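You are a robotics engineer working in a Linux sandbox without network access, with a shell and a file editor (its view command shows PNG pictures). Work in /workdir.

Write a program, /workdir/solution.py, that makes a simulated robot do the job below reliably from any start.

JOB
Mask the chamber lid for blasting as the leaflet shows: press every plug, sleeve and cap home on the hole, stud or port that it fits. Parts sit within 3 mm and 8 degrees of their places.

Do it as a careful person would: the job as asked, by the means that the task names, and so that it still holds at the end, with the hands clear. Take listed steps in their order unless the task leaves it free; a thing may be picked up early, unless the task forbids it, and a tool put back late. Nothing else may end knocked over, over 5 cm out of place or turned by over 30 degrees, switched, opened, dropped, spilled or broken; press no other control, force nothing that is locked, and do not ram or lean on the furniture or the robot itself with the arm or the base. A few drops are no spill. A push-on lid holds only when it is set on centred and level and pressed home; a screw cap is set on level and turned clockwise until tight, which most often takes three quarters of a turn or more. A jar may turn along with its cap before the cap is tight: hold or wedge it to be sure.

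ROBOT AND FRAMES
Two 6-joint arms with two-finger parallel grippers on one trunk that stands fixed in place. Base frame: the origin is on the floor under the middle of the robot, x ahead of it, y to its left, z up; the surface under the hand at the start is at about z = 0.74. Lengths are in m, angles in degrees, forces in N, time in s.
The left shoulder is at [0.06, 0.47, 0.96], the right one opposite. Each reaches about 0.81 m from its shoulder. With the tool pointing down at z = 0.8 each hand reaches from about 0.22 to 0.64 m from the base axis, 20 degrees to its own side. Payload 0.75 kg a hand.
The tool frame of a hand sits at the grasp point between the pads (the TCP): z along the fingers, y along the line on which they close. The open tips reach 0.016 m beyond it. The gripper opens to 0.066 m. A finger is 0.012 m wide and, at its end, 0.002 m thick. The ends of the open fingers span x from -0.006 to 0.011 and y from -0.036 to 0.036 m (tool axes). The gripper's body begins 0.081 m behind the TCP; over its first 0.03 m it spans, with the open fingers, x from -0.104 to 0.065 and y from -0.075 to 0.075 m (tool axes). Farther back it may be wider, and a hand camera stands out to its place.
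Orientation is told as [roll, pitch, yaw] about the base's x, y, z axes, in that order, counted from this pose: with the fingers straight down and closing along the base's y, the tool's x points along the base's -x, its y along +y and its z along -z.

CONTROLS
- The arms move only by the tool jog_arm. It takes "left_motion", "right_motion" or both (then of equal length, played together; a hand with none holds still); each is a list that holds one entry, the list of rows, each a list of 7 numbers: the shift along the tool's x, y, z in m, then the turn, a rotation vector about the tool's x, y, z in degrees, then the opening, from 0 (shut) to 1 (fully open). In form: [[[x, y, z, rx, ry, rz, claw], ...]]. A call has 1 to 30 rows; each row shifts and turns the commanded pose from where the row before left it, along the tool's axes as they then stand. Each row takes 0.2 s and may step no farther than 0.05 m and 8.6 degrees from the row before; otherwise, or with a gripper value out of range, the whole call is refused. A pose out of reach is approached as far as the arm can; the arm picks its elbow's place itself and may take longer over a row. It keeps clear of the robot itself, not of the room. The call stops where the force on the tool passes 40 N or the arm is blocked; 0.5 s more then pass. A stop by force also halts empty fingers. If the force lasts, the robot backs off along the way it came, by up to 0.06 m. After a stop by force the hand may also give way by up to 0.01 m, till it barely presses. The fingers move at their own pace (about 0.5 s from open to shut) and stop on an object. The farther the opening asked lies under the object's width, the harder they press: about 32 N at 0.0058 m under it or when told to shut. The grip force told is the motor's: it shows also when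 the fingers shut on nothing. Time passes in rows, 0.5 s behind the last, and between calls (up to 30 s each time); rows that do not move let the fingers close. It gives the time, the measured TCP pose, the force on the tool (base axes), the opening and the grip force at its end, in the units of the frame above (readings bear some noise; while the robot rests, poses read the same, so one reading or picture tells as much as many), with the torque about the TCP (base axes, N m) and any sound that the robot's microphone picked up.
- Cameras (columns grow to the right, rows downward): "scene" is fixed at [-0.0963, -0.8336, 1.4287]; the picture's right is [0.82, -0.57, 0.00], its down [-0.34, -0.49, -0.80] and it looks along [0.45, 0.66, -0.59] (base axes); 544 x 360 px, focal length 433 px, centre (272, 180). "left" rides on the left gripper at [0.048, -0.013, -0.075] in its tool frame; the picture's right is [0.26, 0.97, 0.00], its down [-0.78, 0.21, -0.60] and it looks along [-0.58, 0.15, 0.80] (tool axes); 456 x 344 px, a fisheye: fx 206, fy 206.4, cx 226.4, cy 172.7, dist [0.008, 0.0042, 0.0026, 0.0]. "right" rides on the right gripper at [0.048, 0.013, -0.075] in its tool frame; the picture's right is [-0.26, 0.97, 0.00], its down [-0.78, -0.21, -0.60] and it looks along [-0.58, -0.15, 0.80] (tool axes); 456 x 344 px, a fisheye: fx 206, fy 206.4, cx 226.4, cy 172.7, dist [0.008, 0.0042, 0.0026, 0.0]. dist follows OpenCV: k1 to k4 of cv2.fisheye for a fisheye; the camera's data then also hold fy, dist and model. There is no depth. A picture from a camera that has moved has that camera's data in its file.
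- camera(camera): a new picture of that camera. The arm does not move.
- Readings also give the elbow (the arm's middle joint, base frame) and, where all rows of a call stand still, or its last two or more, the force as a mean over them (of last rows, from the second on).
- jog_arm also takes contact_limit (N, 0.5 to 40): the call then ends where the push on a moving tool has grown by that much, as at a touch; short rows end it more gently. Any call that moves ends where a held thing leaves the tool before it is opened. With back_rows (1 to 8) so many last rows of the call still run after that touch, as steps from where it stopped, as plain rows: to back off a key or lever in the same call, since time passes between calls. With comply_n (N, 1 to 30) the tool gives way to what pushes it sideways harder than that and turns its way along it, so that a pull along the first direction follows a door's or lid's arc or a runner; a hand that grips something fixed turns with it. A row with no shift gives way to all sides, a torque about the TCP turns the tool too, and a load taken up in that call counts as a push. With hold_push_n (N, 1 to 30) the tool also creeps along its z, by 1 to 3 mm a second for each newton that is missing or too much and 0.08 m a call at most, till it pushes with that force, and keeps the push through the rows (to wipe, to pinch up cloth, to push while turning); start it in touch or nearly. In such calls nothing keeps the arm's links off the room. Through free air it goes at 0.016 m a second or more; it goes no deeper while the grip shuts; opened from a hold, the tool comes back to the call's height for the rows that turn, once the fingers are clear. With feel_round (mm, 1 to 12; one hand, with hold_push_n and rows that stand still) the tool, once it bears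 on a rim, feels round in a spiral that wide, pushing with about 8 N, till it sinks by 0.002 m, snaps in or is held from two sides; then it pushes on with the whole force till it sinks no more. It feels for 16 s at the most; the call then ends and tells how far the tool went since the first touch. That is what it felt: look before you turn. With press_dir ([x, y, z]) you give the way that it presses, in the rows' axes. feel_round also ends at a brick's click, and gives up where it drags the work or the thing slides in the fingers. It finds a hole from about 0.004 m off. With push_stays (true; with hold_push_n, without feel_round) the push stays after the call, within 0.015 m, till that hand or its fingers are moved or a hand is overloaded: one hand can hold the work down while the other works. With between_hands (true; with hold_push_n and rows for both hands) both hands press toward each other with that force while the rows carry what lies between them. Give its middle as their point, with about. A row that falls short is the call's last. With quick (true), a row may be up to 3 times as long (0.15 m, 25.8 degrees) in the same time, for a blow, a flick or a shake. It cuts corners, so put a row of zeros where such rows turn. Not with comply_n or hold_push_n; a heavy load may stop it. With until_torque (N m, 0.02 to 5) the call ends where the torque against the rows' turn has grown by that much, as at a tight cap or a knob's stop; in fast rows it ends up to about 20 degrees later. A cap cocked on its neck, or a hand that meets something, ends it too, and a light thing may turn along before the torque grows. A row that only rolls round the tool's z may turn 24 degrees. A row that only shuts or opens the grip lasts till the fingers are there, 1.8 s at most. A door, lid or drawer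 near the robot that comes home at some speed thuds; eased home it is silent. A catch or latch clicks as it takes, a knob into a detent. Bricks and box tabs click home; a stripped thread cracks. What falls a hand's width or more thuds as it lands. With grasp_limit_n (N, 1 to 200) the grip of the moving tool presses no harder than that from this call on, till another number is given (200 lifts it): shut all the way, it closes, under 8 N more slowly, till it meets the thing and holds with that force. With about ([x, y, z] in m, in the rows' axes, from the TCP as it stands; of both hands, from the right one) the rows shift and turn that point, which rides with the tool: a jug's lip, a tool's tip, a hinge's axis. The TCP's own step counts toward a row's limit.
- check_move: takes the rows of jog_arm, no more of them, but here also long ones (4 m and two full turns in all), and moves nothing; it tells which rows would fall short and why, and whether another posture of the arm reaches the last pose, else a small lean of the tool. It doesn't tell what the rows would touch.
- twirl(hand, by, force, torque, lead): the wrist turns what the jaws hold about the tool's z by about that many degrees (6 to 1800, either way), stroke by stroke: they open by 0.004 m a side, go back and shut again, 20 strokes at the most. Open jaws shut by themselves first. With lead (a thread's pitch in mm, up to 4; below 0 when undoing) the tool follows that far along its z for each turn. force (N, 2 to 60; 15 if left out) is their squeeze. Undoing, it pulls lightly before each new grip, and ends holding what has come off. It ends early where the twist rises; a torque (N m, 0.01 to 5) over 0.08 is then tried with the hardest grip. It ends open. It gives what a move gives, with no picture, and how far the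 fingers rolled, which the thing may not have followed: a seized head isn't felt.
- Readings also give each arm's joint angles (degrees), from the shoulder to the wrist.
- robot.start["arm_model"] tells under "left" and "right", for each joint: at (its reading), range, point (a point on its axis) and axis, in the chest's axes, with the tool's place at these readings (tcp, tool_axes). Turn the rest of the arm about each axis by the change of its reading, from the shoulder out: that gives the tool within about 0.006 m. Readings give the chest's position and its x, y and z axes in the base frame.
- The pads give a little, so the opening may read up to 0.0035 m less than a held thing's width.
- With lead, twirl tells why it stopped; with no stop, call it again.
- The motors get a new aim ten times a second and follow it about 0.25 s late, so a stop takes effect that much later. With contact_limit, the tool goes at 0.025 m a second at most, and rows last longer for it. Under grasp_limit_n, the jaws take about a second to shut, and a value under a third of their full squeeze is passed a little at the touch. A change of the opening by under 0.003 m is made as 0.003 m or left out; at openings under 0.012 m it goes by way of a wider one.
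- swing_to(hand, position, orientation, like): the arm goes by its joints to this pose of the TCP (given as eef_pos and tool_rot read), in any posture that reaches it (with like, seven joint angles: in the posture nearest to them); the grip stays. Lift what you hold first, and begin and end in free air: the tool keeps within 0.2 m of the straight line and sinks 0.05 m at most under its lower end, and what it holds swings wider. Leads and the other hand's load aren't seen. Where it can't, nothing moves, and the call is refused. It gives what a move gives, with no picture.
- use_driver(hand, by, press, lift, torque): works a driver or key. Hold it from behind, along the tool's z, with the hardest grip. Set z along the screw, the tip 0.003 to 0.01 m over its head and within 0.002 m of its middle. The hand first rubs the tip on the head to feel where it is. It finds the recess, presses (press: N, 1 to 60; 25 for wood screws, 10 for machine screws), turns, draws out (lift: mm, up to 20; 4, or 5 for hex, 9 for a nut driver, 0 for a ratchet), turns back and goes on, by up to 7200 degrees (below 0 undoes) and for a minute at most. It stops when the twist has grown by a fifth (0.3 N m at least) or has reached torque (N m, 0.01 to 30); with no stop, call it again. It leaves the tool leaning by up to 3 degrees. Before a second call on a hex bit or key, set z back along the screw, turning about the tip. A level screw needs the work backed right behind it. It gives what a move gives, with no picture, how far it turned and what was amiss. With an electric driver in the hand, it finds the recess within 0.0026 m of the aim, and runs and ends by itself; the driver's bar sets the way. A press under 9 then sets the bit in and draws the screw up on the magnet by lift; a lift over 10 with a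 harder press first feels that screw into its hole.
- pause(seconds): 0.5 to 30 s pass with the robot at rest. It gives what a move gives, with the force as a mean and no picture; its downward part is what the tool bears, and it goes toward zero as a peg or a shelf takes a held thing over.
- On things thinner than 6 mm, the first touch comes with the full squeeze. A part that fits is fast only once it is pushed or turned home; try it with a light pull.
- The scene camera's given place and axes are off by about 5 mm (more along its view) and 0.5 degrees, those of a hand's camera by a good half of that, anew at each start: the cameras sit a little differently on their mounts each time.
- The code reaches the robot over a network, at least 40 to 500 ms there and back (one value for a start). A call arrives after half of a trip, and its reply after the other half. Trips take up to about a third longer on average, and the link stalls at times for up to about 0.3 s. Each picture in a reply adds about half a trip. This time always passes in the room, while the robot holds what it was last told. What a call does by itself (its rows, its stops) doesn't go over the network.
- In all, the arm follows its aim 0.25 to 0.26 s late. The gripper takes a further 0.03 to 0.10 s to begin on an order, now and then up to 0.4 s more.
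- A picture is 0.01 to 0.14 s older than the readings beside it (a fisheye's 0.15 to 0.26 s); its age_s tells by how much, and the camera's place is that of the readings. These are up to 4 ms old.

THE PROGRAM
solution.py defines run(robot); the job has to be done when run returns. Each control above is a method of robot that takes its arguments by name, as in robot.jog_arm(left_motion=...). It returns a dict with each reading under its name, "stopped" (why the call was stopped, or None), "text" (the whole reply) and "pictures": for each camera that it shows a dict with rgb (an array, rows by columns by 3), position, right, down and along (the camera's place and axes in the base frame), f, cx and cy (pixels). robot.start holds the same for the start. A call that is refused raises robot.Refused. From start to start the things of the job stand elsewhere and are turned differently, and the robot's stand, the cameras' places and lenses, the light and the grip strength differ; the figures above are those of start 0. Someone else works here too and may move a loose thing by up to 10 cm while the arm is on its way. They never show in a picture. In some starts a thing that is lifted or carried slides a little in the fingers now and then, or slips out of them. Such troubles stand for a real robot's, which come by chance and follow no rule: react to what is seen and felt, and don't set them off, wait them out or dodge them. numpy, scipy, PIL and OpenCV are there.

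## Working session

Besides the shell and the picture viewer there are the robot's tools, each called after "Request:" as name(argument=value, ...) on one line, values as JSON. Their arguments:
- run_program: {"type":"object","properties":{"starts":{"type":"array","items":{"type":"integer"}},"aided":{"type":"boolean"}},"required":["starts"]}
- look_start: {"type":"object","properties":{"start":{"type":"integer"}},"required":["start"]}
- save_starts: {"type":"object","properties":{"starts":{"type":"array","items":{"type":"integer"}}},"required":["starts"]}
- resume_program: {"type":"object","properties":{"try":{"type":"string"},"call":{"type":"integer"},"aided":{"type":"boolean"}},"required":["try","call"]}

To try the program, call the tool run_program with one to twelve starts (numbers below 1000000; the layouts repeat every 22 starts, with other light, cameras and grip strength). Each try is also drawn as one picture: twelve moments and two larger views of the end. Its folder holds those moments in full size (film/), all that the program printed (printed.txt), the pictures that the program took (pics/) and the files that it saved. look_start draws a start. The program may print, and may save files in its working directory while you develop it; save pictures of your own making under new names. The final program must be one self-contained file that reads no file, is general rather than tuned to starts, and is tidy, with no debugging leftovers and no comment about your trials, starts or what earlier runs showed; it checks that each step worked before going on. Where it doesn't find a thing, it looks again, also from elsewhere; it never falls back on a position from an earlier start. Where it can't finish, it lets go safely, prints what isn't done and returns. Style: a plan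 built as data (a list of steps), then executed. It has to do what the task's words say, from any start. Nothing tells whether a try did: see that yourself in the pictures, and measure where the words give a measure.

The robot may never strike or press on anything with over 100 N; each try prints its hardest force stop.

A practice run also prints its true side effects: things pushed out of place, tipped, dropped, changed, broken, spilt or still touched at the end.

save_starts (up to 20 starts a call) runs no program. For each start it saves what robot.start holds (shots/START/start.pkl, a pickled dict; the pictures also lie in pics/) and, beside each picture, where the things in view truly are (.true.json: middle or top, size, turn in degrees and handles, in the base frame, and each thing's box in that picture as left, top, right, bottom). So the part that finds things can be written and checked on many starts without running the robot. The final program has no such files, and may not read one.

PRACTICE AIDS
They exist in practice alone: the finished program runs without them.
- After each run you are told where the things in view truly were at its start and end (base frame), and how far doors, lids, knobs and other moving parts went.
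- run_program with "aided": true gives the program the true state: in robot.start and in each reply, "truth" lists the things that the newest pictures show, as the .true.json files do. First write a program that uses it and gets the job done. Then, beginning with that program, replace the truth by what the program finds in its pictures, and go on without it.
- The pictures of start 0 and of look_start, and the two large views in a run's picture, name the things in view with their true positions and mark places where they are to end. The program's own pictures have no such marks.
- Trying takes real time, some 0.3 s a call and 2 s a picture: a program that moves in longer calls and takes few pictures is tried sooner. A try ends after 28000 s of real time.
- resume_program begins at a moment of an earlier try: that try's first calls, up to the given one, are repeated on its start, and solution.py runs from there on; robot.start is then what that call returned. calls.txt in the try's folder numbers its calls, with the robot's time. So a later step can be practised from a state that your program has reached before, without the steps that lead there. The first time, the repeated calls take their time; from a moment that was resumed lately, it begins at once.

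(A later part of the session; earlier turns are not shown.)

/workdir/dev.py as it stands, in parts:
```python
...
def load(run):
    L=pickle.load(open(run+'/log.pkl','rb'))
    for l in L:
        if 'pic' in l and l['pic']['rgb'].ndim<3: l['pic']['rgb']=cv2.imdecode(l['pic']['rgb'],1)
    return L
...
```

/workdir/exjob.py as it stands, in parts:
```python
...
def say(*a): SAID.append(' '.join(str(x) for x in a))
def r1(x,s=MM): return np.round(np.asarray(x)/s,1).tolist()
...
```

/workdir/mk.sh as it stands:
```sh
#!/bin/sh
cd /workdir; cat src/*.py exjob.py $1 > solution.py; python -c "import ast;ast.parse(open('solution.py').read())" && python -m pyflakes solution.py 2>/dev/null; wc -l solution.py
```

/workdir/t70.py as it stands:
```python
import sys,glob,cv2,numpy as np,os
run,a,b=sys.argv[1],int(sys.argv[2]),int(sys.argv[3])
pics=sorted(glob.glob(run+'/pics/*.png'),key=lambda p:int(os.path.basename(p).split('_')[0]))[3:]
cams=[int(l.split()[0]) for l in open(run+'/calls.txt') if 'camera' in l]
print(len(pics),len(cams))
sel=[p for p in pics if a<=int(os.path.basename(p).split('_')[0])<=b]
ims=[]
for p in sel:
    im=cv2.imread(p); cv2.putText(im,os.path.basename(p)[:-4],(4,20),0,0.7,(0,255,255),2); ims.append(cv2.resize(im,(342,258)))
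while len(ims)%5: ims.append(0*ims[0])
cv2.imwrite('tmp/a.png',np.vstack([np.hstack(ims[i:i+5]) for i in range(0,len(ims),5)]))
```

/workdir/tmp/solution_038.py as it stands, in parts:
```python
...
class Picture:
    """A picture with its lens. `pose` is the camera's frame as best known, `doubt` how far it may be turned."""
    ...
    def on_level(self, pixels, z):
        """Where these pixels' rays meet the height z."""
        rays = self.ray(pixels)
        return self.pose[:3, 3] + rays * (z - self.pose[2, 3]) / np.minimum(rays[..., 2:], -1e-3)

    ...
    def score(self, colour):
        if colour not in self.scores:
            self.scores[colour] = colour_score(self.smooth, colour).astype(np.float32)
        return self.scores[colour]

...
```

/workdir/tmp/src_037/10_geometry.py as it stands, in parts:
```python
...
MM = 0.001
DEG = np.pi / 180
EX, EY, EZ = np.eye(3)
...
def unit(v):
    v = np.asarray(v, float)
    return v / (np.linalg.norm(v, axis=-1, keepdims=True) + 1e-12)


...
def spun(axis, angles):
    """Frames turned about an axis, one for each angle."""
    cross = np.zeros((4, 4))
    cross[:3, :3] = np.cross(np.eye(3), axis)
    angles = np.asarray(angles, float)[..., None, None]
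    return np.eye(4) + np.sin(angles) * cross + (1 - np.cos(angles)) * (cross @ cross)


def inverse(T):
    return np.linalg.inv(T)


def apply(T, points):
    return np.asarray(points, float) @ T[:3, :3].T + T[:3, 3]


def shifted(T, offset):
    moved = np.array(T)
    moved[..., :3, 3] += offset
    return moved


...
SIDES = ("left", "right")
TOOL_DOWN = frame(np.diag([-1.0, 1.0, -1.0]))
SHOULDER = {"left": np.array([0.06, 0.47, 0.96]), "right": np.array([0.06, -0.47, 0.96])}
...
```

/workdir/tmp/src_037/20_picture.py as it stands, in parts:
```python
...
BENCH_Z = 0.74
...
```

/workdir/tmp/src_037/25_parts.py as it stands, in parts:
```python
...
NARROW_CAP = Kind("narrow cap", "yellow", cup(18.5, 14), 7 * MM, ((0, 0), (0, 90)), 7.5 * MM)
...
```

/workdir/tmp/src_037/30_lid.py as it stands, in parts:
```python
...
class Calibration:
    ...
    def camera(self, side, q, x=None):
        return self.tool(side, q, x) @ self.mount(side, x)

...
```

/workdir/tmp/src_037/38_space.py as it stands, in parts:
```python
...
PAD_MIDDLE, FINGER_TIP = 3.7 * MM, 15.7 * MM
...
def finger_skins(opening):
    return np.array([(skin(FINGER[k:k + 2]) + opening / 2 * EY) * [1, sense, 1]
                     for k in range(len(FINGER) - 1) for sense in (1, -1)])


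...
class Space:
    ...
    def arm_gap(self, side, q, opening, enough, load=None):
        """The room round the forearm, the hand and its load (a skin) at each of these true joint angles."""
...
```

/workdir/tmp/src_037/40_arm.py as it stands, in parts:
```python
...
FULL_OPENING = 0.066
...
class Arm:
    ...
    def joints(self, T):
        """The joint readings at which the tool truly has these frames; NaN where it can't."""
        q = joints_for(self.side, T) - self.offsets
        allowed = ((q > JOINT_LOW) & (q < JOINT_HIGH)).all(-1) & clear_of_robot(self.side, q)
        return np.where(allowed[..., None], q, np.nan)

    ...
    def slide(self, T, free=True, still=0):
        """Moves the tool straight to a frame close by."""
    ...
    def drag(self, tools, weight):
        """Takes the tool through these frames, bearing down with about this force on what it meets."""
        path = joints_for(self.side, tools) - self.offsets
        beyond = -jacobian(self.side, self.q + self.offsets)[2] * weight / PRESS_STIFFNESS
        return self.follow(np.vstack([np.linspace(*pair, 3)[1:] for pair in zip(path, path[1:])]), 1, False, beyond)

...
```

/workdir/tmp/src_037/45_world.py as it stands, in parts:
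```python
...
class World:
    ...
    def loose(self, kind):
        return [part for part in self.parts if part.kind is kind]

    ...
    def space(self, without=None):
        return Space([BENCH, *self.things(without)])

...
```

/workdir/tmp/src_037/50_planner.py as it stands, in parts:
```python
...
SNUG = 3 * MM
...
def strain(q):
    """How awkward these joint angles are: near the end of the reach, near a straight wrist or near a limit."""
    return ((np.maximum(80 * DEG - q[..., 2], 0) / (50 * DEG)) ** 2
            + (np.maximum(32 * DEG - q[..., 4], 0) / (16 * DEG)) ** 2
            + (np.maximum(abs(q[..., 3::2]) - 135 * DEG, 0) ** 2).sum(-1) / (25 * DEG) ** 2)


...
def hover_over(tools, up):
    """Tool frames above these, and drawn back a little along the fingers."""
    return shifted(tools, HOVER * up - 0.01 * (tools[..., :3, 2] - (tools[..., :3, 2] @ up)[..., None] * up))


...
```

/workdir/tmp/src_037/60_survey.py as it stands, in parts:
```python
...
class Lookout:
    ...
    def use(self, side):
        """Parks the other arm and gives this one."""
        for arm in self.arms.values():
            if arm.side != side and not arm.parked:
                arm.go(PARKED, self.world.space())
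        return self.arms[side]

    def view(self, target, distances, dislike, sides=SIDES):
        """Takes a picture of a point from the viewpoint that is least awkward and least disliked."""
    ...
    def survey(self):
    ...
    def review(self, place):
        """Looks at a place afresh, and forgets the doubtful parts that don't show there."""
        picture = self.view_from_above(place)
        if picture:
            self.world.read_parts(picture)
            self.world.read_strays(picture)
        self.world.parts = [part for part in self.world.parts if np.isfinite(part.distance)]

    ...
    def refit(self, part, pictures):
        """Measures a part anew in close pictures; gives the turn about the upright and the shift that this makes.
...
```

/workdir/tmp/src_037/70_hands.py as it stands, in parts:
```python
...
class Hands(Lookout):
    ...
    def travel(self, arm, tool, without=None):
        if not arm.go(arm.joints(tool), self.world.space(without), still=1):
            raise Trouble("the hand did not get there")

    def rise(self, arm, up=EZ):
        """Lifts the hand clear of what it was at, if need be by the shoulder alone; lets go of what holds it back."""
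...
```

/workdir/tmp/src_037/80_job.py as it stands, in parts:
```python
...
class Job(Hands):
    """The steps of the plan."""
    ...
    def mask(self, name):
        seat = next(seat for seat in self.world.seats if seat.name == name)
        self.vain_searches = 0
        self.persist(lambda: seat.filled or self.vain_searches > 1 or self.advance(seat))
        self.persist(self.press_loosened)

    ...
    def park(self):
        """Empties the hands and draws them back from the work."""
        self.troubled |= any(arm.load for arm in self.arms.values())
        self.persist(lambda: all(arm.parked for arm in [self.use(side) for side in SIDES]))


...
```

View /workdir/tmp/a.png

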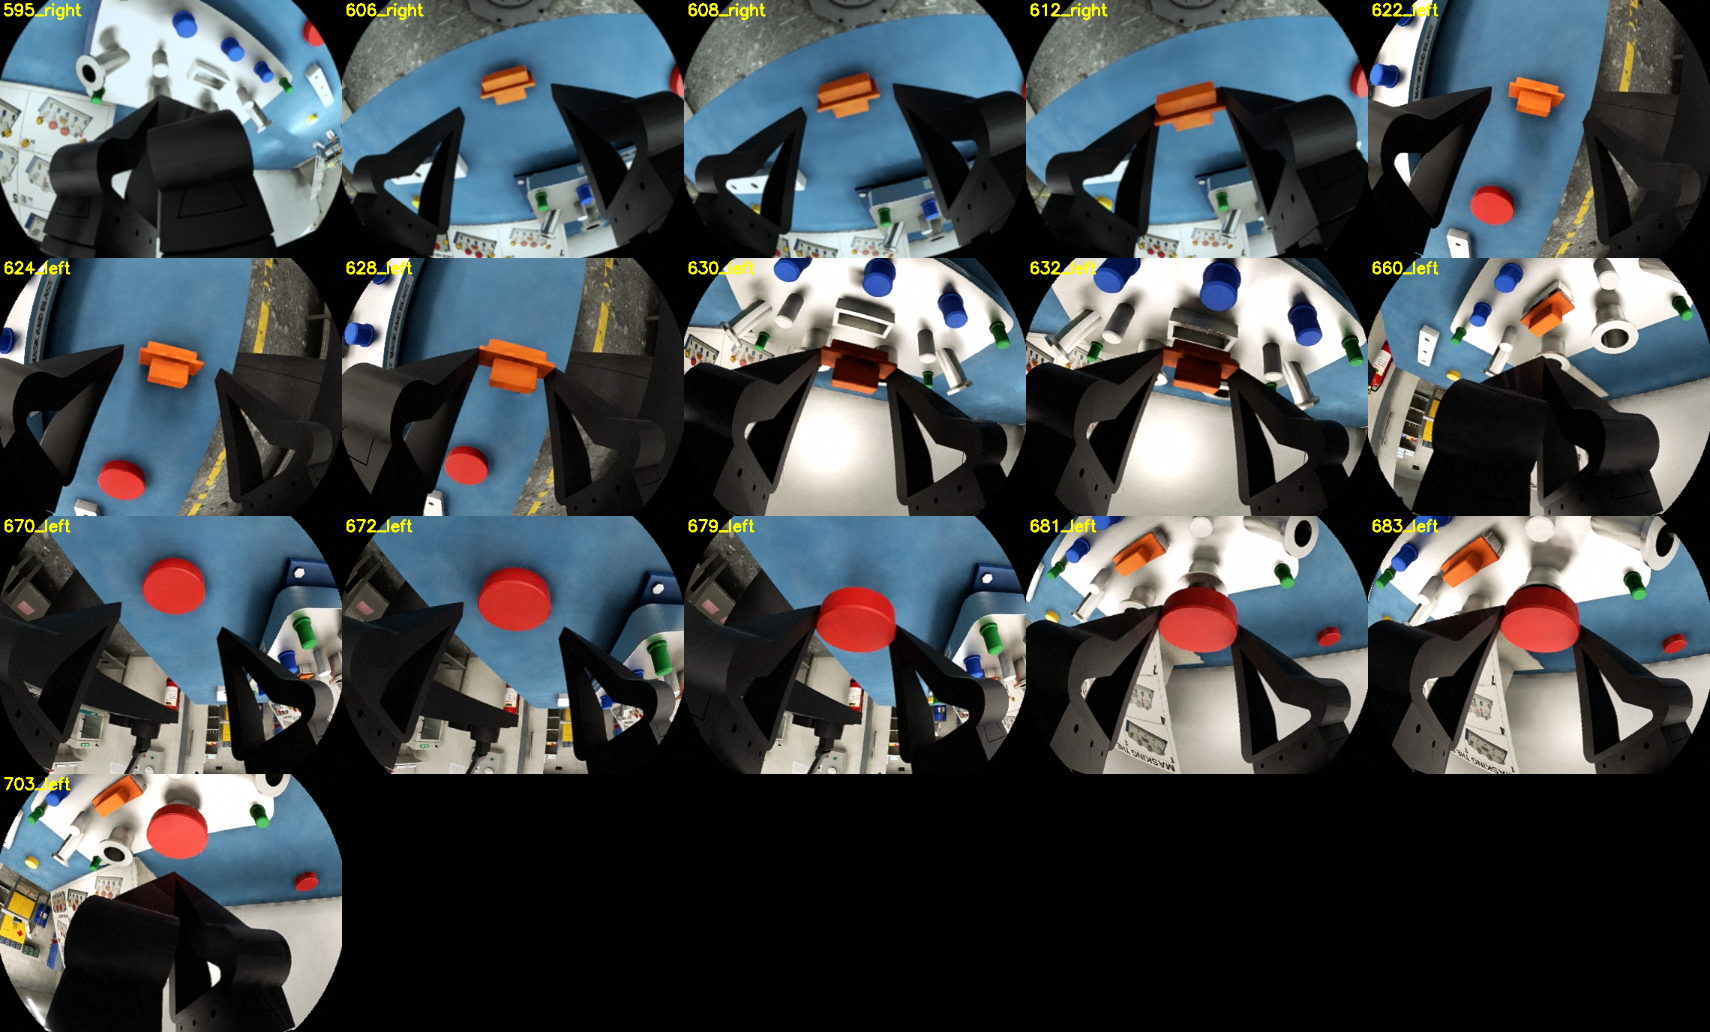

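```bash
cd /workdir && python t70.py runs/038_start349 710 766; cat runs/038_start349/pics/714_left.json | head -c 600; sed -n 645,662p runs/038_start349/calls.txt | tr '\n' ';'; grep -n survey runs/039_start349/say.txt runs/035_start305/say.txt runs/033_start283/say.txt
```

```text
204 204
{"position": [0.6314, 0.2248, 0.817], "right": [0.237, 0.9709, -0.0357], "down": [0.216, -0.0169, 0.9762], "along": [0.9472, -0.2391, -0.2138], "f": 206.0, "cx": 226.4, "cy": 172.7, "fy": 206.4, "dist": [0.008, 0.0042, 0.0026, 0.0], "model": "fisheye", "age_s": 0.196}645 1589.3 s camera;646 1592.6 s jog_arm;647 1594.0 s jog_arm;648 1596.2 s jog_arm;649 1597.5 s jog_arm;650 1598.9 s jog_arm;651 1600.3 s jog_arm;652 1601.7 s jog_arm;653 1604.3 s jog_arm;654 1605.2 s swing_to;655 1608.8 s jog_arm;656 1609.0 s camera;657 1618.5 s jog_arm;658 1620.0 s jog_arm;659 1620.2 s camera;660 1628.8 s jog_arm;661 1630.2 s jog_arm;662 1630.5 s camera;runs/039_start349/say.txt:1:survey 64 [4, 3, 2, 1, 2, 2] 2 1 2108
runs/035_start305/say.txt:1:survey 53 [4, 3, 2, 1, 2, 2] 2 1 2100
runs/033_start283/say.txt:1:survey 60 [4, 3, 2, 1, 2, 2] 2 1 2084
```

View /workdir/tmp/a.png

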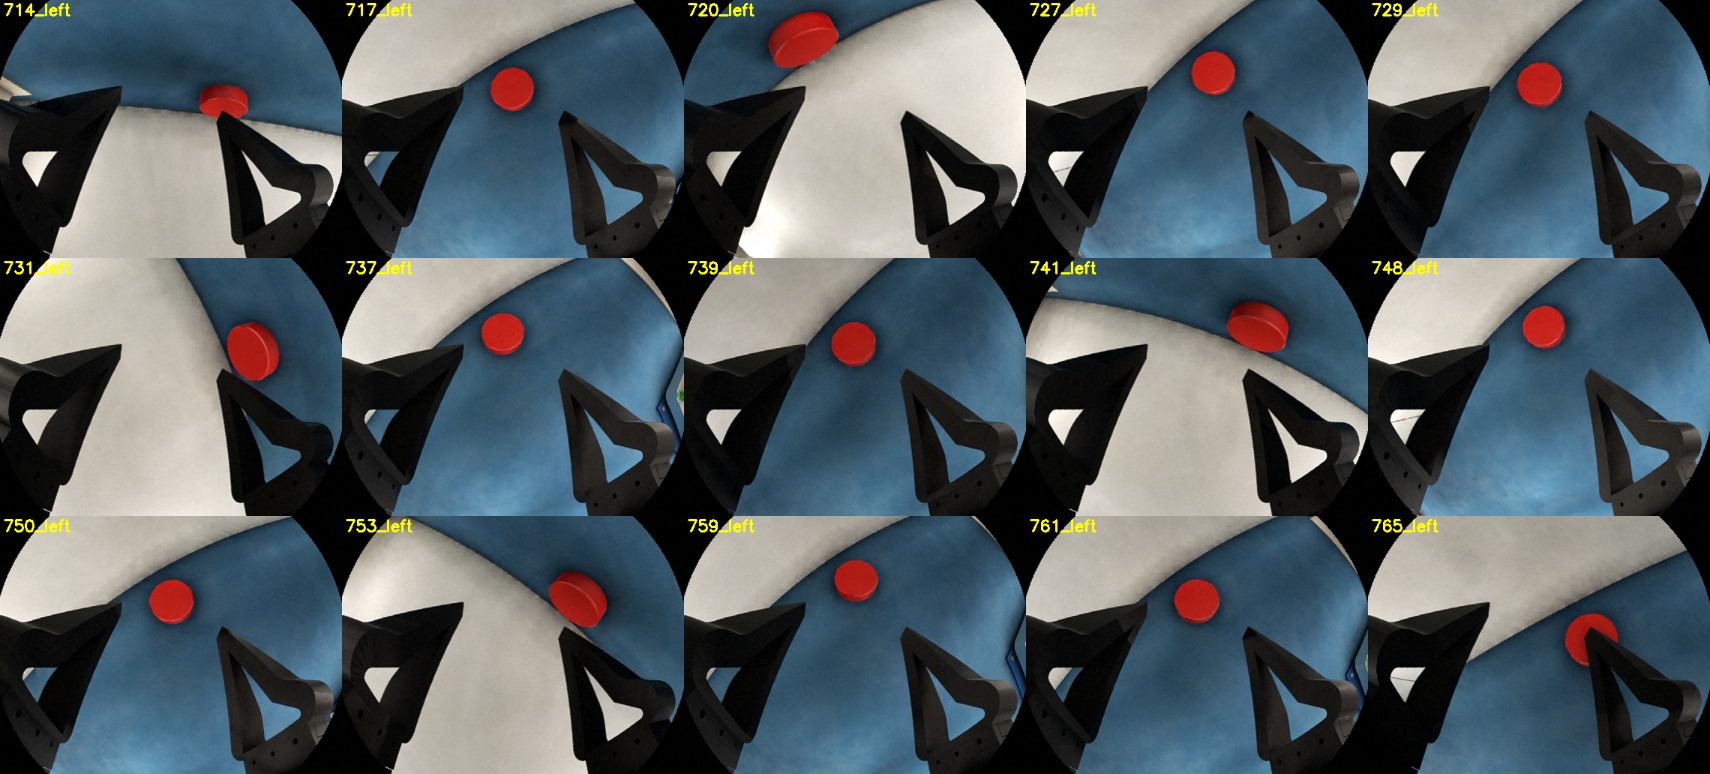

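```bash
cd /workdir && cat mkres.py | cut -c1-260; python - <<'E'
import json,numpy as np,cv2
exec(open('tmp/solution_038.py').read())
for n in (717,727,737,748,759):
    d=json.load(open(f'runs/038_start349/pics/{n}_left.json')); d['rgb']=cv2.imread(f'runs/038_start349/pics/{n}_left.png')[...,::-1].copy()
    p=Picture(d); px=np.argwhere(p.score('red')>.5)[:,::-1].mean(0); print(n,np.round(p.on_level(px,0.75),3),d['position'])
E
```

```text
# mkres.py RUN N -> res.py with state at call N (old-style worlds.pkl + log)
from dev import *
import base64
run,n=sys.argv[1],int(sys.argv[2]); L=load(run); W=[w for w in pickle.load(open(run+'/worlds.pkl','rb')) if w['n']<=n][-1]
W['x']=[c for c in L[:n] if c['kind']=='cam'][-1]['x']; hs=[c for c in L[:n] if 'held' in c]; W['held']=hs[-1]['held'] if hs else None
W['aim']={h:[c for c in L[:n] if c['kind']!='cam' and c['h']==h][-1]['aim'] for h in SIDES}
open('res.py','w').write('''
import base64
W=pickle.loads(base64.b64decode(%r))
def restore(robot):
    j=STATE['job']=Job.__new__(Job); j.robot=robot; j.chance=np.random.default_rng(0); j.pictures=[]
    w=j.world=World(np.eye(4),W['leaflet']); c=w.calibration; c.x=W['x'].copy(); c.start=c.x.copy(); c.prior*=400; c.covariance=np.linalg.inv(c.prior)
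    w.wall,w.bars,w.mat=W['wall'],W['bars'],W['mat']; w.parts=[Part(next(k for k in KINDS if k.name==n),P,d) for n,P,d in W['parts']]
    for s,f in zip(w.seats,W['filled']): s.filled=f
    keep=Arm.reset_aim; Arm.reset_aim=lambda s:None
    j.arms=robot.arms={h:Arm(robot,h,c) for h in SIDES}; Arm.reset_aim=keep
    for h,a in j.arms.items(): a.aim=W['aim'][h]; a.claw=0.0 if robot.start[h+'_grasp_force']>10 else a.opening/FULL_OPENING
    return j
'''%base64.b64encode(pickle.dumps(W)).decode())
717 [0.775 0.244 0.75 ] [0.701, 0.2309, 0.9131]
727 [0.775 0.247 0.75 ] [0.7042, 0.2353, 0.9127]
737 [0.762 0.252 0.75 ] [0.694, 0.2795, 0.9059]
748 [0.774 0.245 0.75 ] [0.6884, 0.2287, 0.9132]
759 [0.76  0.253 0.75 ] [0.6971, 0.2957, 0.8992]
```

```bash
cd /workdir && cat > exres.py <<'E'

NFILLED=11
def real_run(robot):
    global LIMIT
    LIMIT=robot.start['clock']+900
    start=dict(robot.start); start['pictures']={c:robot.robot.camera(camera=c)['pictures'][c] for c in ('scene','left','right')}
    robot.start=start
    job=Job(robot)
    for s in job.world.seats[:NFILLED]: s.filled=True
    say('seats',[s.name for s in job.world.seats if not s.filled])
    job.survey()
    say('parts',[(p.kind.colour,np.round(p.middle,3).tolist()) for p in job.world.parts],'wall',job.world.wall and np.round(apply(job.world.wall[0][0],[-0.105,0,0]),3))
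    job.mask(job.world.seats[NFILLED].name)
    job.park()
E
./mk.sh exres.py; grep -n "def lid_seats" -A22 src/30_lid.py
```

```text
2613 solution.py
35:def lid_seats():
36-    hands = (("left", 1), ("right", -1))
37-    seats = [Seat(f"{row} {hand} corner hole", SMALL_PLUG, frame(None, [x, s * 0.104, 0]), ((3.55 * MM, -1),))
38-             for row, x in (("rear", 0.054), ("front", -0.054)) for hand, s in hands]
39-    seats += [Seat(f"{hand} front hole", LARGE_PLUG, frame(None, [-0.048, s * 0.052, 0]), ((5.9 * MM, -1),))
40-              for hand, s in (("middle", 0), *hands)]
41-    seats += [Seat(f"{hand} stud", SLEEVE, frame(None, [-0.008, s * 0.056, 0.022]), sink=0.022) for hand, s in hands]
42-    seats += [Seat("slot", SLOT_PLUG, frame(None, [-0.008, 0, 0.012]))]
43-    seats += [Seat(f"{hand} upright port", WIDE_CAP, frame(None, [0.038, s * 0.036, 0.0305]),
44-                   ((12 * MM, -1), (20 * MM, 1)), WIDE_CAP.entry) for hand, s in hands]
45-    seats += [Seat(f"{hand} slanted port", NARROW_CAP, frame(rot(-s * PORT_SLANT * EX), [0.006, s * 0.111, 0.0356]),
46-                   ((8 * MM, -1), (15 * MM, 1)), NARROW_CAP.entry) for hand, s in hands]
47-    return seats
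48-
49-
50-def lid_edges(seats):
51-    """Points on the lid's visible edges, with the way from bright to dark and the face's normal."""
52-    points, outward = [], []
53-    inner = LID_HALF - LID_CORNER
54-    for s in (1, -1):
55-        points += [[s * LID_HALF[0], y, 0] for y in np.linspace(-inner[1], inner[1], 36)]
56-        points += [[x, s * LID_HALF[1], 0] for x in np.linspace(-inner[0], inner[0], 20)]
57-        outward += [s * EX] * 36 + [s * EY] * 20
```

Request:
resume_program(try="038_start349", call=654)

```text
start 349: the program ran to its end; ended at 2042 s after 164 calls; force stops 0; side effects: none; picture: runs/040_start349/film.png
truly, at the start (base frame, m): small masking plug middle [0.597, 0.174, 0.747], turned 103.0 degrees; small masking plug middle [0.357, 0.336, 0.747], turned 77.0 degrees; small masking plug middle [0.431, 0.173, 0.747], turned -173.0 degrees; small masking plug middle [0.309, 0.243, 0.747], turned 154.0 degrees; large masking plug middle [0.383, -0.024, 0.749], turned 90.0 degrees; large masking plug middle [0.593, 0.023, 0.749], turned 140.0 degrees; large masking plug middle [0.347, -0.175, 0.749], turned 93.0 degrees; stud sleeve middle [0.529, 0.252, 0.747], turned 10.0 degrees; stud sleeve middle [0.369, 0.059, 0.747], turned -35.0 degrees; slot plug middle [0.314, -0.096, 0.749], turned 89.0 degrees; wide port cap middle [0.731, 0.218, 0.747], turned 60.0 degrees; wide port cap middle [0.346, 0.129, 0.747], turned -69.0 degrees; narrow port cap middle [0.459, 0.403, 0.747], turned -118.0 degrees; narrow port cap middle [0.479, -0.333, 0.747], turned -8.0 degrees
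truly, at the end (base frame, m): small masking plug middle [0.549, 0.114, 0.78], turned 105.0 degrees; small masking plug middle [0.441, -0.094, 0.78], turned 83.0 degrees; small masking plug middle [0.441, 0.114, 0.78], turned -158.0 degrees; large masking plug middle [0.447, 0.062, 0.78], turned 179.0 degrees; large masking plug middle [0.448, -0.042, 0.781], turned -13.0 degrees; large masking plug middle [0.447, 0.009, 0.781], turned -161.0 degrees; stud sleeve middle [0.487, -0.046, 0.789], turned 179.0 degrees; stud sleeve middle [0.487, 0.066, 0.789], turned 176.0 degrees; slot plug middle [0.487, 0.01, 0.792], turned 90.0 degrees; wide port cap middle [0.533, -0.026, 0.806], turned 23.0 degrees; wide port cap middle [0.533, 0.046, 0.806], turned 11.0 degrees; narrow port cap middle [0.459, 0.403, 0.747], turned -118.0 degrees; narrow port cap middle [0.479, -0.333, 0.747], turned -8.0 degrees; filament middle [0.44, 0.699, 0.756], turned -90.0 degrees; pole rod middle [0.525, 0.737, 0.782], turned -90.0 degrees
```

```bash
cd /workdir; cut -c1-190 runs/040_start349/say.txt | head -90
```

```text
seats ['right upright port', 'left slanted port', 'right slanted port']
survey 62 [0, 0, 0, 0, 1, 2] 2 1 2162
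parts [('yellow', [0.459, 0.401, 0.748]), ('red', [0.733, 0.218, 0.745]), ('yellow', [0.48, -0.334, 0.744])] wall [0.821 0.26  1.04 ]
== right upright port 62 t 1773.4
 route 62 [237.5, 209.2] inf [] 2s
 fetch 62 red [237.5, 209.2]
  lip 65 0.04
  refit 65 0.97 [-0.3, -0.7, 0.1] -1
  rough 1.5 left lean 39 slope 0 open 57
  refit 67 0.5 [0.0, 0.0, 0.0] 0
  refit 69 0.34 [0.0, 0.0, 0.0] 0
  !! TROUBLE 73 take the jaws missed a wide cap
  recover 73
 route 74 [282.1, 250.2] inf [] 2s
 fetch 74 red [282.1, 250.2]
  lip 76 0.05
  refit 76 0.96 [0.4, -0.3, -0.0] 1
  rough inf None False
  best_rake 3.2 left [-0.9, 44.8, 0.0]
  rake 76
   drag 81 ([2.4, -1.4, 8.6], array([-6.5,  1.4,  7.7])) > [1.4, -5.0, 7.9] [ 1.8 -1.3  1.8]
  review 82
   now [0, 0, 0, 0, 1, 2]
  !! TROUBLE 85 rake a wide cap did not budge
  recover 85
 route 85 [283.0, 249.4] inf [] 2s
 fetch 85 red [283.0, 249.4]
  lip 87 0.04
  refit 87 0.98 [0.3, 0.5, 0.0] -1
  rough inf None False
  best_rake 4.1 left [-41.6, 17.2, 0.0]
  rake 87
   drag 93 ([1.6, -0.4, 7.1], array([-4.2,  2.3,  8. ])) > [-1.6, 1.2, -6.4] [ 5.4 -1.  -4.5]
  review 94
   now [0, 0, 0, 0, 1, 2]
 route 97 [255.4, 259.4] 4.9 ['l b45 l45 w57>seat'] 0s
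 fetch 97 red [255.4, 259.4]
  refit 99 0.95 [0.8, -0.5, -0.0] 1
  rough 0.7 left lean 39 slope 0 open 57
  refit 101 0.96 [-0.4, 0.3, 0.2] 0
  refit 103 0.95 [-0.7, 0.2, 0.5] 0
  took 110 45.9
  put_aside 110
  put_down 110
  review 116
   now [0, 0, 0, 0, 1, 2]
 route 118 [-169.5, 109.0] 6.9 ['l b0 l0 w57>bench', 'r b-30 l29 w57>seat'] 2s
  lip 121 0.05
  refit 121 0.98 [0.5, 0.1, 2.0] -1
  refit 123 0.97 [-0.0, -0.2, 0.1] 1
  took 126 45.9
  held 127 0.99 tip [0.6, -0.5, -1.8] turn [0.8, 1.0, 0.0]
  put_down 127
 route 134 [-169.3, -9.2] 3.2 ['r b-35 l35 w57>seat'] 0s
  lip 138 0.13
  refit 138 1.0 [-0.1, 1.4, 0.6] 0
  refit 140 1.0 [-0.1, 0.0, 0.1] 1
  took 144 45.9
  held 145 1.00 tip [-0.2, -0.1, -0.4] turn [-0.3, -0.0, 0.2]
  held 147 1.00 tip [0.1, -0.0, -0.0] turn [-0.1, 0.1, 0.1]
  held 149 0.65 tip [0.1, 0.0, 0.1] turn [-0.0, -0.2, 0.0]
  lined 152 [0.1, -0.2, 10.5] tilt 0 F [-3, -2, 0] lean 34 lid [-0.2, -0.1, 0.2]
  enter 153 True [-0.4, -0.3, 3.2] tilt 0 F [-3, -1, 1]
    bear 154 9 0.0 [-0.5, 0.1, 1.2] tilt 0 F [4, 1, 7]
    bear 155 13 0.0 [-0.4, 0.0, 0.8] tilt 0 F [-1, 0, 13]
    bear 156 16 0.0 [0.0, 0.2, 0.3] tilt 0 F [3, 2, 15]
  press 156 SNAP [0.0, 0.2, 0.3] tilt 0 F [3, 2, 15]
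END 161 t 2041.4 cpu 52 MB 370 unfilled ['left slanted port', 'right slanted port']
```

```bash
cd /workdir && cat > exdrag.py <<'E'

NFILLED=11
def real_run(robot):
    global LIMIT
    LIMIT=robot.start['clock']+900
    start=dict(robot.start); start['pictures']={c:robot.robot.camera(camera=c)['pictures'][c] for c in ('scene','left','right')}
    robot.start=start
    job=Job(robot); w=job.world
    for s in w.seats[:NFILLED]: s.filled=True
    job.survey()
    tests=[(0,0,0,2.5),(0,52,0,2.5),(0,52,0,8),(66,45,30,2.5),(66,45,30,8),(0,45,30,2.5),(20,52,0,2.5),(66,45,30,0),(0,52,0,0),(66,0,20,2.5)]
    for i,(o,pitch,slope,weight) in enumerate(tests):
        side=SIDES[i%2]
        part=min(w.loose(NARROW_CAP),key=lambda p:np.linalg.norm(p.middle-SHOULDER[side]))
        arm=job.use(side); job.refit(part,[job.view(part.middle,(0.18,),job.slantness,[side])[1]]); before=part.middle
        best=None
        for yaw in range(0,360,10):
            R=spun(EZ,yaw*DEG)@spun(EX,slope*DEG)@spun(EY,pitch*DEG)@TOOL_DOWN
            pts=apply(R,np.vstack(finger_skins(o*MM))); low=pts[pts[:,2]<pts[:,2].min()+0.3*MM].mean(0)
            way=-unit(R[:3,2]*[1,1,0]) if pitch or slope else -EX
            if o==20: low=apply(R,[apply(inverse(R),low)[0],0,FINGER_TIP])
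            tools=np.array([shifted(R,np.r_[before[:2],BENCH_Z+13*MM]-low+d*way) for d in np.linspace(-8*MM,12*MM,5)])
            q=arm.joints(tools)
            if np.isfinite(q).all() and np.isfinite(arm.joints(hover_over(tools[0],EZ))).all():
                c=strain(q).max()+100*(SNUG-w.space(part).arm_gap(side,q+arm.offsets,o*MM,SNUG).min())/SNUG
                if best is None or c<best[0]: best=(c,tools,way)
        c,tools,way=best
        arm.claw=o*MM/FULL_OPENING
        job.travel(arm,hover_over(tools[0],EZ)); arm.slide(shifted(tools[0],6*MM*EZ)); arm.slide(tools[0],False,1); arm.drag(tools,weight); job.rise(arm)
        part.distance=np.inf; job.review(before)
        part=min(w.loose(NARROW_CAP),key=lambda p:np.linalg.norm(p.middle-before))
        say('TEST',(o,pitch,slope,weight),side,'cost %.1f'%c,'moved',r1(part.middle-before),'along',r1((part.middle-before)@way))
    job.park()
E
./mk.sh exdrag.py
```

```text
2632 solution.py
```

Request:
resume_program(try="038_start349", call=654)

```text
start 349: the program ran to its end; ended at 2063 s after 163 calls; force stops 0; side effects: none; picture: runs/041_start349/film.png
truly, at the start (base frame, m): small masking plug middle [0.597, 0.174, 0.747], turned 103.0 degrees; small masking plug middle [0.357, 0.336, 0.747], turned 77.0 degrees; small masking plug middle [0.431, 0.173, 0.747], turned -173.0 degrees; small masking plug middle [0.309, 0.243, 0.747], turned 154.0 degrees; large masking plug middle [0.383, -0.024, 0.749], turned 90.0 degrees; large masking plug middle [0.593, 0.023, 0.749], turned 140.0 degrees; large masking plug middle [0.347, -0.175, 0.749], turned 93.0 degrees; stud sleeve middle [0.529, 0.252, 0.747], turned 10.0 degrees; stud sleeve middle [0.369, 0.059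, 0.747], turned -35.0 degrees; slot plug middle [0.314, -0.096, 0.749], turned 89.0 degrees; wide port cap middle [0.731, 0.218, 0.747], turned 60.0 degrees; wide port cap middle [0.346, 0.129, 0.747], turned -69.0 degrees; narrow port cap middle [0.459, 0.403, 0.747], turned -118.0 degrees; narrow port cap middle [0.479, -0.333, 0.747], turned -8.0 degrees
truly, at the end (base frame, m): small masking plug middle [0.549, 0.114, 0.78], turned 105.0 degrees; small masking plug middle [0.441, -0.094, 0.78], turned 83.0 degrees; small masking plug middle [0.441, 0.114, 0.78], turned -158.0 degrees; large masking plug middle [0.447, 0.062, 0.78], turned 179.0 degrees; large masking plug middle [0.448, -0.042, 0.781], turned -13.0 degrees; large masking plug middle [0.447, 0.009, 0.781], turned -161.0 degrees; stud sleeve middle [0.487, -0.046, 0.789], turned 179.0 degrees; stud sleeve middle [0.487, 0.066, 0.789], turned 176.0 degrees; slot plug middle [0.487, 0.01, 0.792], turned 90.0 degrees; wide port cap middle [0.731, 0.218, 0.747], turned 60.0 degrees; wide port cap middle [0.533, 0.046, 0.806], turned 11.0 degrees; narrow port cap middle [0.504, 0.445, 0.747], turned -120.0 degrees; narrow port cap middle [0.479, -0.335, 0.747], turned -8.0 degrees; filament middle [0.44, 0.699, 0.756], turned -90.0 degrees; pole rod middle [0.525, 0.737, 0.782], turned -90.0 degrees
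```

```bash
cd /workdir && grep -E "TEST|drag|Error|TROUB|line " runs/041_start349/say.txt | cut -c1-190
```

```text
   drag 64 ([-0.2, -0.7, 1.2], array([ 1.8, -0.1,  0.2])) > [-1.4, -0.4, -1.6] [ 3.7 -0.8 -2.2]
TEST (0, 0, 0, 2.5) left cost 0.0 moved [45.1, 42.2, 1.4] along -45.1
   drag 75 ([1.6, 1.0, 1.4], array([-2.4, -2.3,  4.6])) > [0.8, 2.6, 1.4] [2.4 0.5 0.1]
TEST (0, 52, 0, 2.5) right cost 134.7 moved [0.6, 0.8, 0.3] along -0.3
   drag 85 ([3.8, 0.3, 4.9], array([-2.1,  0.4,  6.4])) > [2.1, -0.4, 5.1] [ 2.5 -0.9  8.1]
TEST (0, 52, 0, 8) left cost 134.7 moved [0.4, -0.1, -0.5] along -0.4
   drag 95 ([1.4, -0.5, 1.2], array([-3.5, -2.6,  2.8])) > [1.2, -0.5, 1.0] [-3.6 -3.2  3.2]
TEST (66, 45, 30, 2.5) right cost 0.0 moved [0.3, 0.6, 0.3] along 0.5
   drag 105 ([1.1, -1.0, 4.7], array([-4.5, -2.3,  8.2])) > [-1.9, -15.5, 4.1] [-5.1 -6.5 14.9]
TEST (66, 45, 30, 8) left cost 0.0 moved [0.0, 0.0, -0.0] along 0.0
   drag 116 ([1.3, 0.4, 0.8], array([-2.2, -2.4,  2.7])) > [0.7, -0.3, 0.9] [-2.3 -3.5  4.5]
TEST (0, 45, 30, 2.5) right cost 0.0 moved [0.3, 0.9, -0.1] along 0.6
   drag 126 ([3.8, -0.0, 5.2], array([-2.3, -0.7,  8.2])) > [2.4, 1.6, 5.0] [2.7 0.4 3.1]
TEST (20, 52, 0, 2.5) left cost 134.7 moved [0.5, 0.1, -0.1] along -0.3
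   drag 136 ([1.2, 0.2, 1.1], array([-2.7, -2.3,  2.9])) > [1.0, 0.9, 2.7] [-3.8 -3.4  1.5]
TEST (66, 45, 30, 0) right cost 0.0 moved [-0.0, 0.5, -0.3] along 0.5
   drag 146 ([3.4, 0.2, 5.1], array([-2.2,  0.7,  7. ])) > [2.5, 0.4, 5.3] [-2.2 -1.4  6.4]
TEST (0, 52, 0, 0) left cost 134.7 moved [0.2, -0.0, 0.5] along -0.1
   drag 156 ([1.2, -0.2, 1.2], array([-2.1, -0.7,  1.4])) > [-3.2, 2.2, 0.4] [ 3.6  1.8 -0.4]
TEST (66, 0, 20, 2.5) right cost 0.0 moved [-0.6, -1.8, 0.9] along 1.8
```

```bash
cd /workdir; cat t66.py | head -30; python t66.py 'runs/039_start33[38]'; cat dev.py | head -40
```

```text
from dev import *
ims=[]
for run in sorted(glob.glob(sys.argv[1])):
    C=[l for l in cams(run) if l['tag']=='look_over']
    for l,s in zip(C,(1,-1)):
        p=pic_of(l); cal=Calibration(np.eye(4)); cal.x=l['x']
        im=cv2.resize(crop(p,apply(cal.lid(),[0,s*0.055,0.01]),half=100,s=2),(270,270),interpolation=cv2.INTER_AREA)
        cv2.putText(im,run.split('start')[1],(2,14),0,.5,(255,0,255),2); ims.append(im)
grid_of(ims,6)
import glob,pickle,sys,json,time
for _f in sorted(glob.glob('/workdir/src/*.py')): exec(compile(open(_f).read(),_f,'exec'))
from tools import *
np.set_printoptions(linewidth=200,suppress=True)
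def load(run):
    L=pickle.load(open(run+'/log.pkl','rb'))
    for l in L:
        if 'pic' in l and l['pic']['rgb'].ndim<3: l['pic']['rgb']=cv2.imdecode(l['pic']['rgb'],1)
    return L
def cams(run): return [l for l in load(run) if l['kind']=='cam']
def tread(h,r): return frame(Rotation.from_euler('xyz',r[h+'_tool_rot'],degrees=True).as_matrix(),r[h+"_eef_pos"])@TOOL_DOWN
def dots(p,uv,s=2,im=None,col=(0,0,255),r=1):
    if im is None: im=cv2.resize(p.rgb[...,::-1],None,fx=s,fy=s,interpolation=cv2.INTER_CUBIC)
    for u in uv:
        if abs(u).max()<2000: cv2.circle(im,(int((u[0]*s+(s-1)/2)*16),int((u[1]*s+(s-1)/2)*16)),int(16*r),col,-1,cv2.LINE_AA,4)
    return im
def pic_of(l,x=None):
    p=Picture(l['pic']); cal=Calibration(np.eye(4)); cal.x=l['x'] if x is None else x
    if l['h']!='scene': p.tool=cal.tool(l['h'],l['q'][l['h']]); p.pose=p.tool@cal.mount(l["h"]); p.hide(apply(p.tool,finger_skins(l["r"][l["h"]+"_opening"])))
    return p
def crop(p,P,half=45,s=4,uv=None):
    u=p.project(np.array(P)[None])[0]; M=np.array([[s,0,s*(half-u[0])],[0,s,s*(half-u[1])]],float)
    im=cv2.warpAffine(p.rgb[...,::-1],M,(2*half*s,2*half*s),flags=cv2.INTER_CUBIC)
    for k,W in enumerate(uv or []):
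        for w in W: cv2.circle(im,tuple(int(v*16) for v in M@[w[0],w[1],1]),16,[(0,0,255),(0,255,255),(255,0,255)][k],-1,cv2.LINE_AA,4)
    return im
def rect(p,T,xs,ys,s=10,grid=5):
    """picture resampled on plane z=0 of T; xs, ys ranges in mm; columns=x, rows=y"""
    X,Y=np.meshgrid(np.arange(xs[0],xs[1],1/s),np.arange(ys[0],ys[1],1/s)); P=apply(T,np.stack([X,Y,0*X],-1)*MM)
    uv=p.project(P).astype(np.float32); im=cv2.remap(p.rgb[...,::-1],uv[...,0],uv[...,1],cv2.INTER_CUBIC); return im
def ruled(im,xs,ys,s=10,grid=5):
    im=im.copy(); o=im.copy()
    for v in range(-300,300,grid):
        if xs[0]<=v<xs[1]: u=int((v-xs[0])*s); cv2.line(o,(u,0),(u,9999),(0,200,0) if v else (0,0,255)); cv2.putText(im,str(v),(u+1,10),0,.35,(0,0,255));cv2.putText(o,str(v),(u+1,10),0,.35,(0,0,255))
        if ys[0]<=v<ys[1]: u=int((v-ys[0])*s); cv2.line(o,(0,u),(9999,u),(0,200,0) if v else (0,0,255)); cv2.putText(im,str(v),(0,u-1),0,.35,(0,0,255));cv2.putText(o,str(v),(0,u-1),0,.35,(0,0,255))
    return cv2.addWeighted(im,.55,o,.45,0)
NAME={'small masking plug':SMALL_PLUG,'large masking plug':LARGE_PLUG,'stud sleeve':SLEEVE,'slot plug':SLOT_PLUG,'wide port cap':WIDE_CAP,'narrow port cap':NARROW_CAP}
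def truth_of(s):
    out=[]
    for f in glob.glob(f'/workdir/shots/*/pics/000_*.true.json'):
```

View /workdir/tmp/a.png

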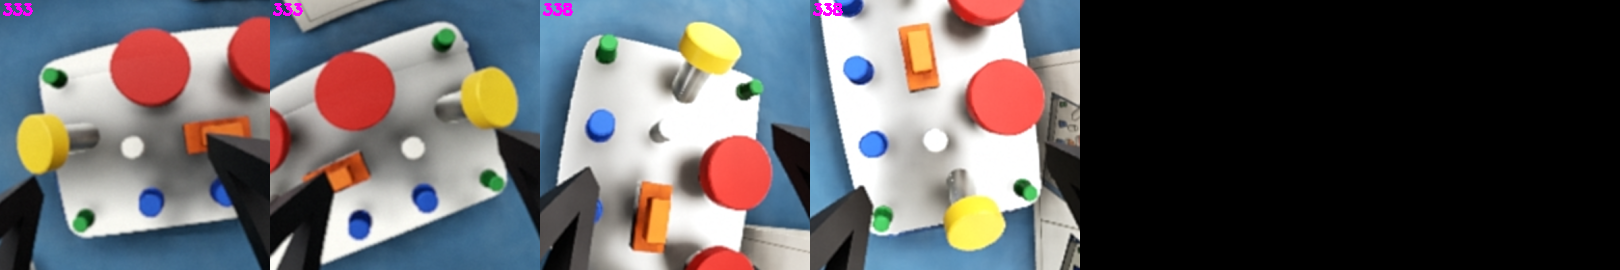

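```bash
cd /workdir && grep -n "def job_of\|def world_of\|def restore" *.py | grep -v "^res.py\|ex10\|^x.py\|solution" | head; cat t41.py | head -30 | cut -c1-240
```

```text
dev.py:45:def world_of(run):
mkres.py:10:def restore(robot):
t41.py:5:def job_of(w):
from dev import *
import multiprocessing as mp
class FA(Arm):
    def __init__(s,side,cal): s.side,s.calibration=side,cal
def job_of(w):
    j=Job.__new__(Job); j.world=w; j.chance=np.random.default_rng(0); j.arms={h:FA(h,w.calibration) for h in SIDES}
    if not len(w.mat):
        g=apply(w.lid,np.moveaxis(np.mgrid[-.17:.15:.01,-.45:.45:.01,0:1],0,-1).reshape(-1,3)); g[:,2]=BENCH_Z; w.mat=g
    return j
def desc(j,h):
    T=h.pose@h.grip; s='%s b%d l%d'%(h.side[0],round(np.arctan2(-h.grip[0,2],-h.grip[2,2])/DEG),np.arccos(-T[2,2])/DEG)
    a=j.arms[h.side]; g=Grips(h.grip[None],np.array([[h.opening,h.width+JAW_SLACK]]),np.zeros(1)); c,f=h.target.holds(a,j.world.space(),g,True); T=f[0]@h.grip
    return s+'>%s(l%d e%d)'%('bench%d'%(np.arccos(h.target.pose[2,2])/DEG) if not h.target.seat else 'seat' if h.target.seat.kind is h.target.kind else 'hole',np.arccos(-T[2,2])/DEG,a.joints(T)[2]/DEG if np.isfinite(c[0]) else -1)
def one(run):
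    s=int(run.split('start')[1]); j=job_of(world_of(run)); w=j.world; out=[]
    for seat in w.seats:
        if w.loose(seat.kind):
            if seat.kind in (SLOT_PLUG,*CAPS) or 'all' in sys.argv:
                p,r,c=j.best_route(seat)
                if seat.kind is SLOT_PLUG or c>7: out.append('%s %.1f %s'%(seat.kind.colour,c,[desc(j,h) for h in r]))
            else: p=w.loose(seat.kind)[0]
            w.parts.remove(p)
        seat.filled=True
    return s%22,out
if __name__=='__main__':
    runs={int(r.split('start')[1])%22:r for r in sorted(glob.glob('runs/02[012]_start*')) if glob.glob(r+'/world.pkl')}
    with mp.Pool(2) as P:
        for s,out in P.imap(one,[runs[k] for k in sorted(runs)]): print(s,' | '.join(out).replace("'",''),flush=True)
```

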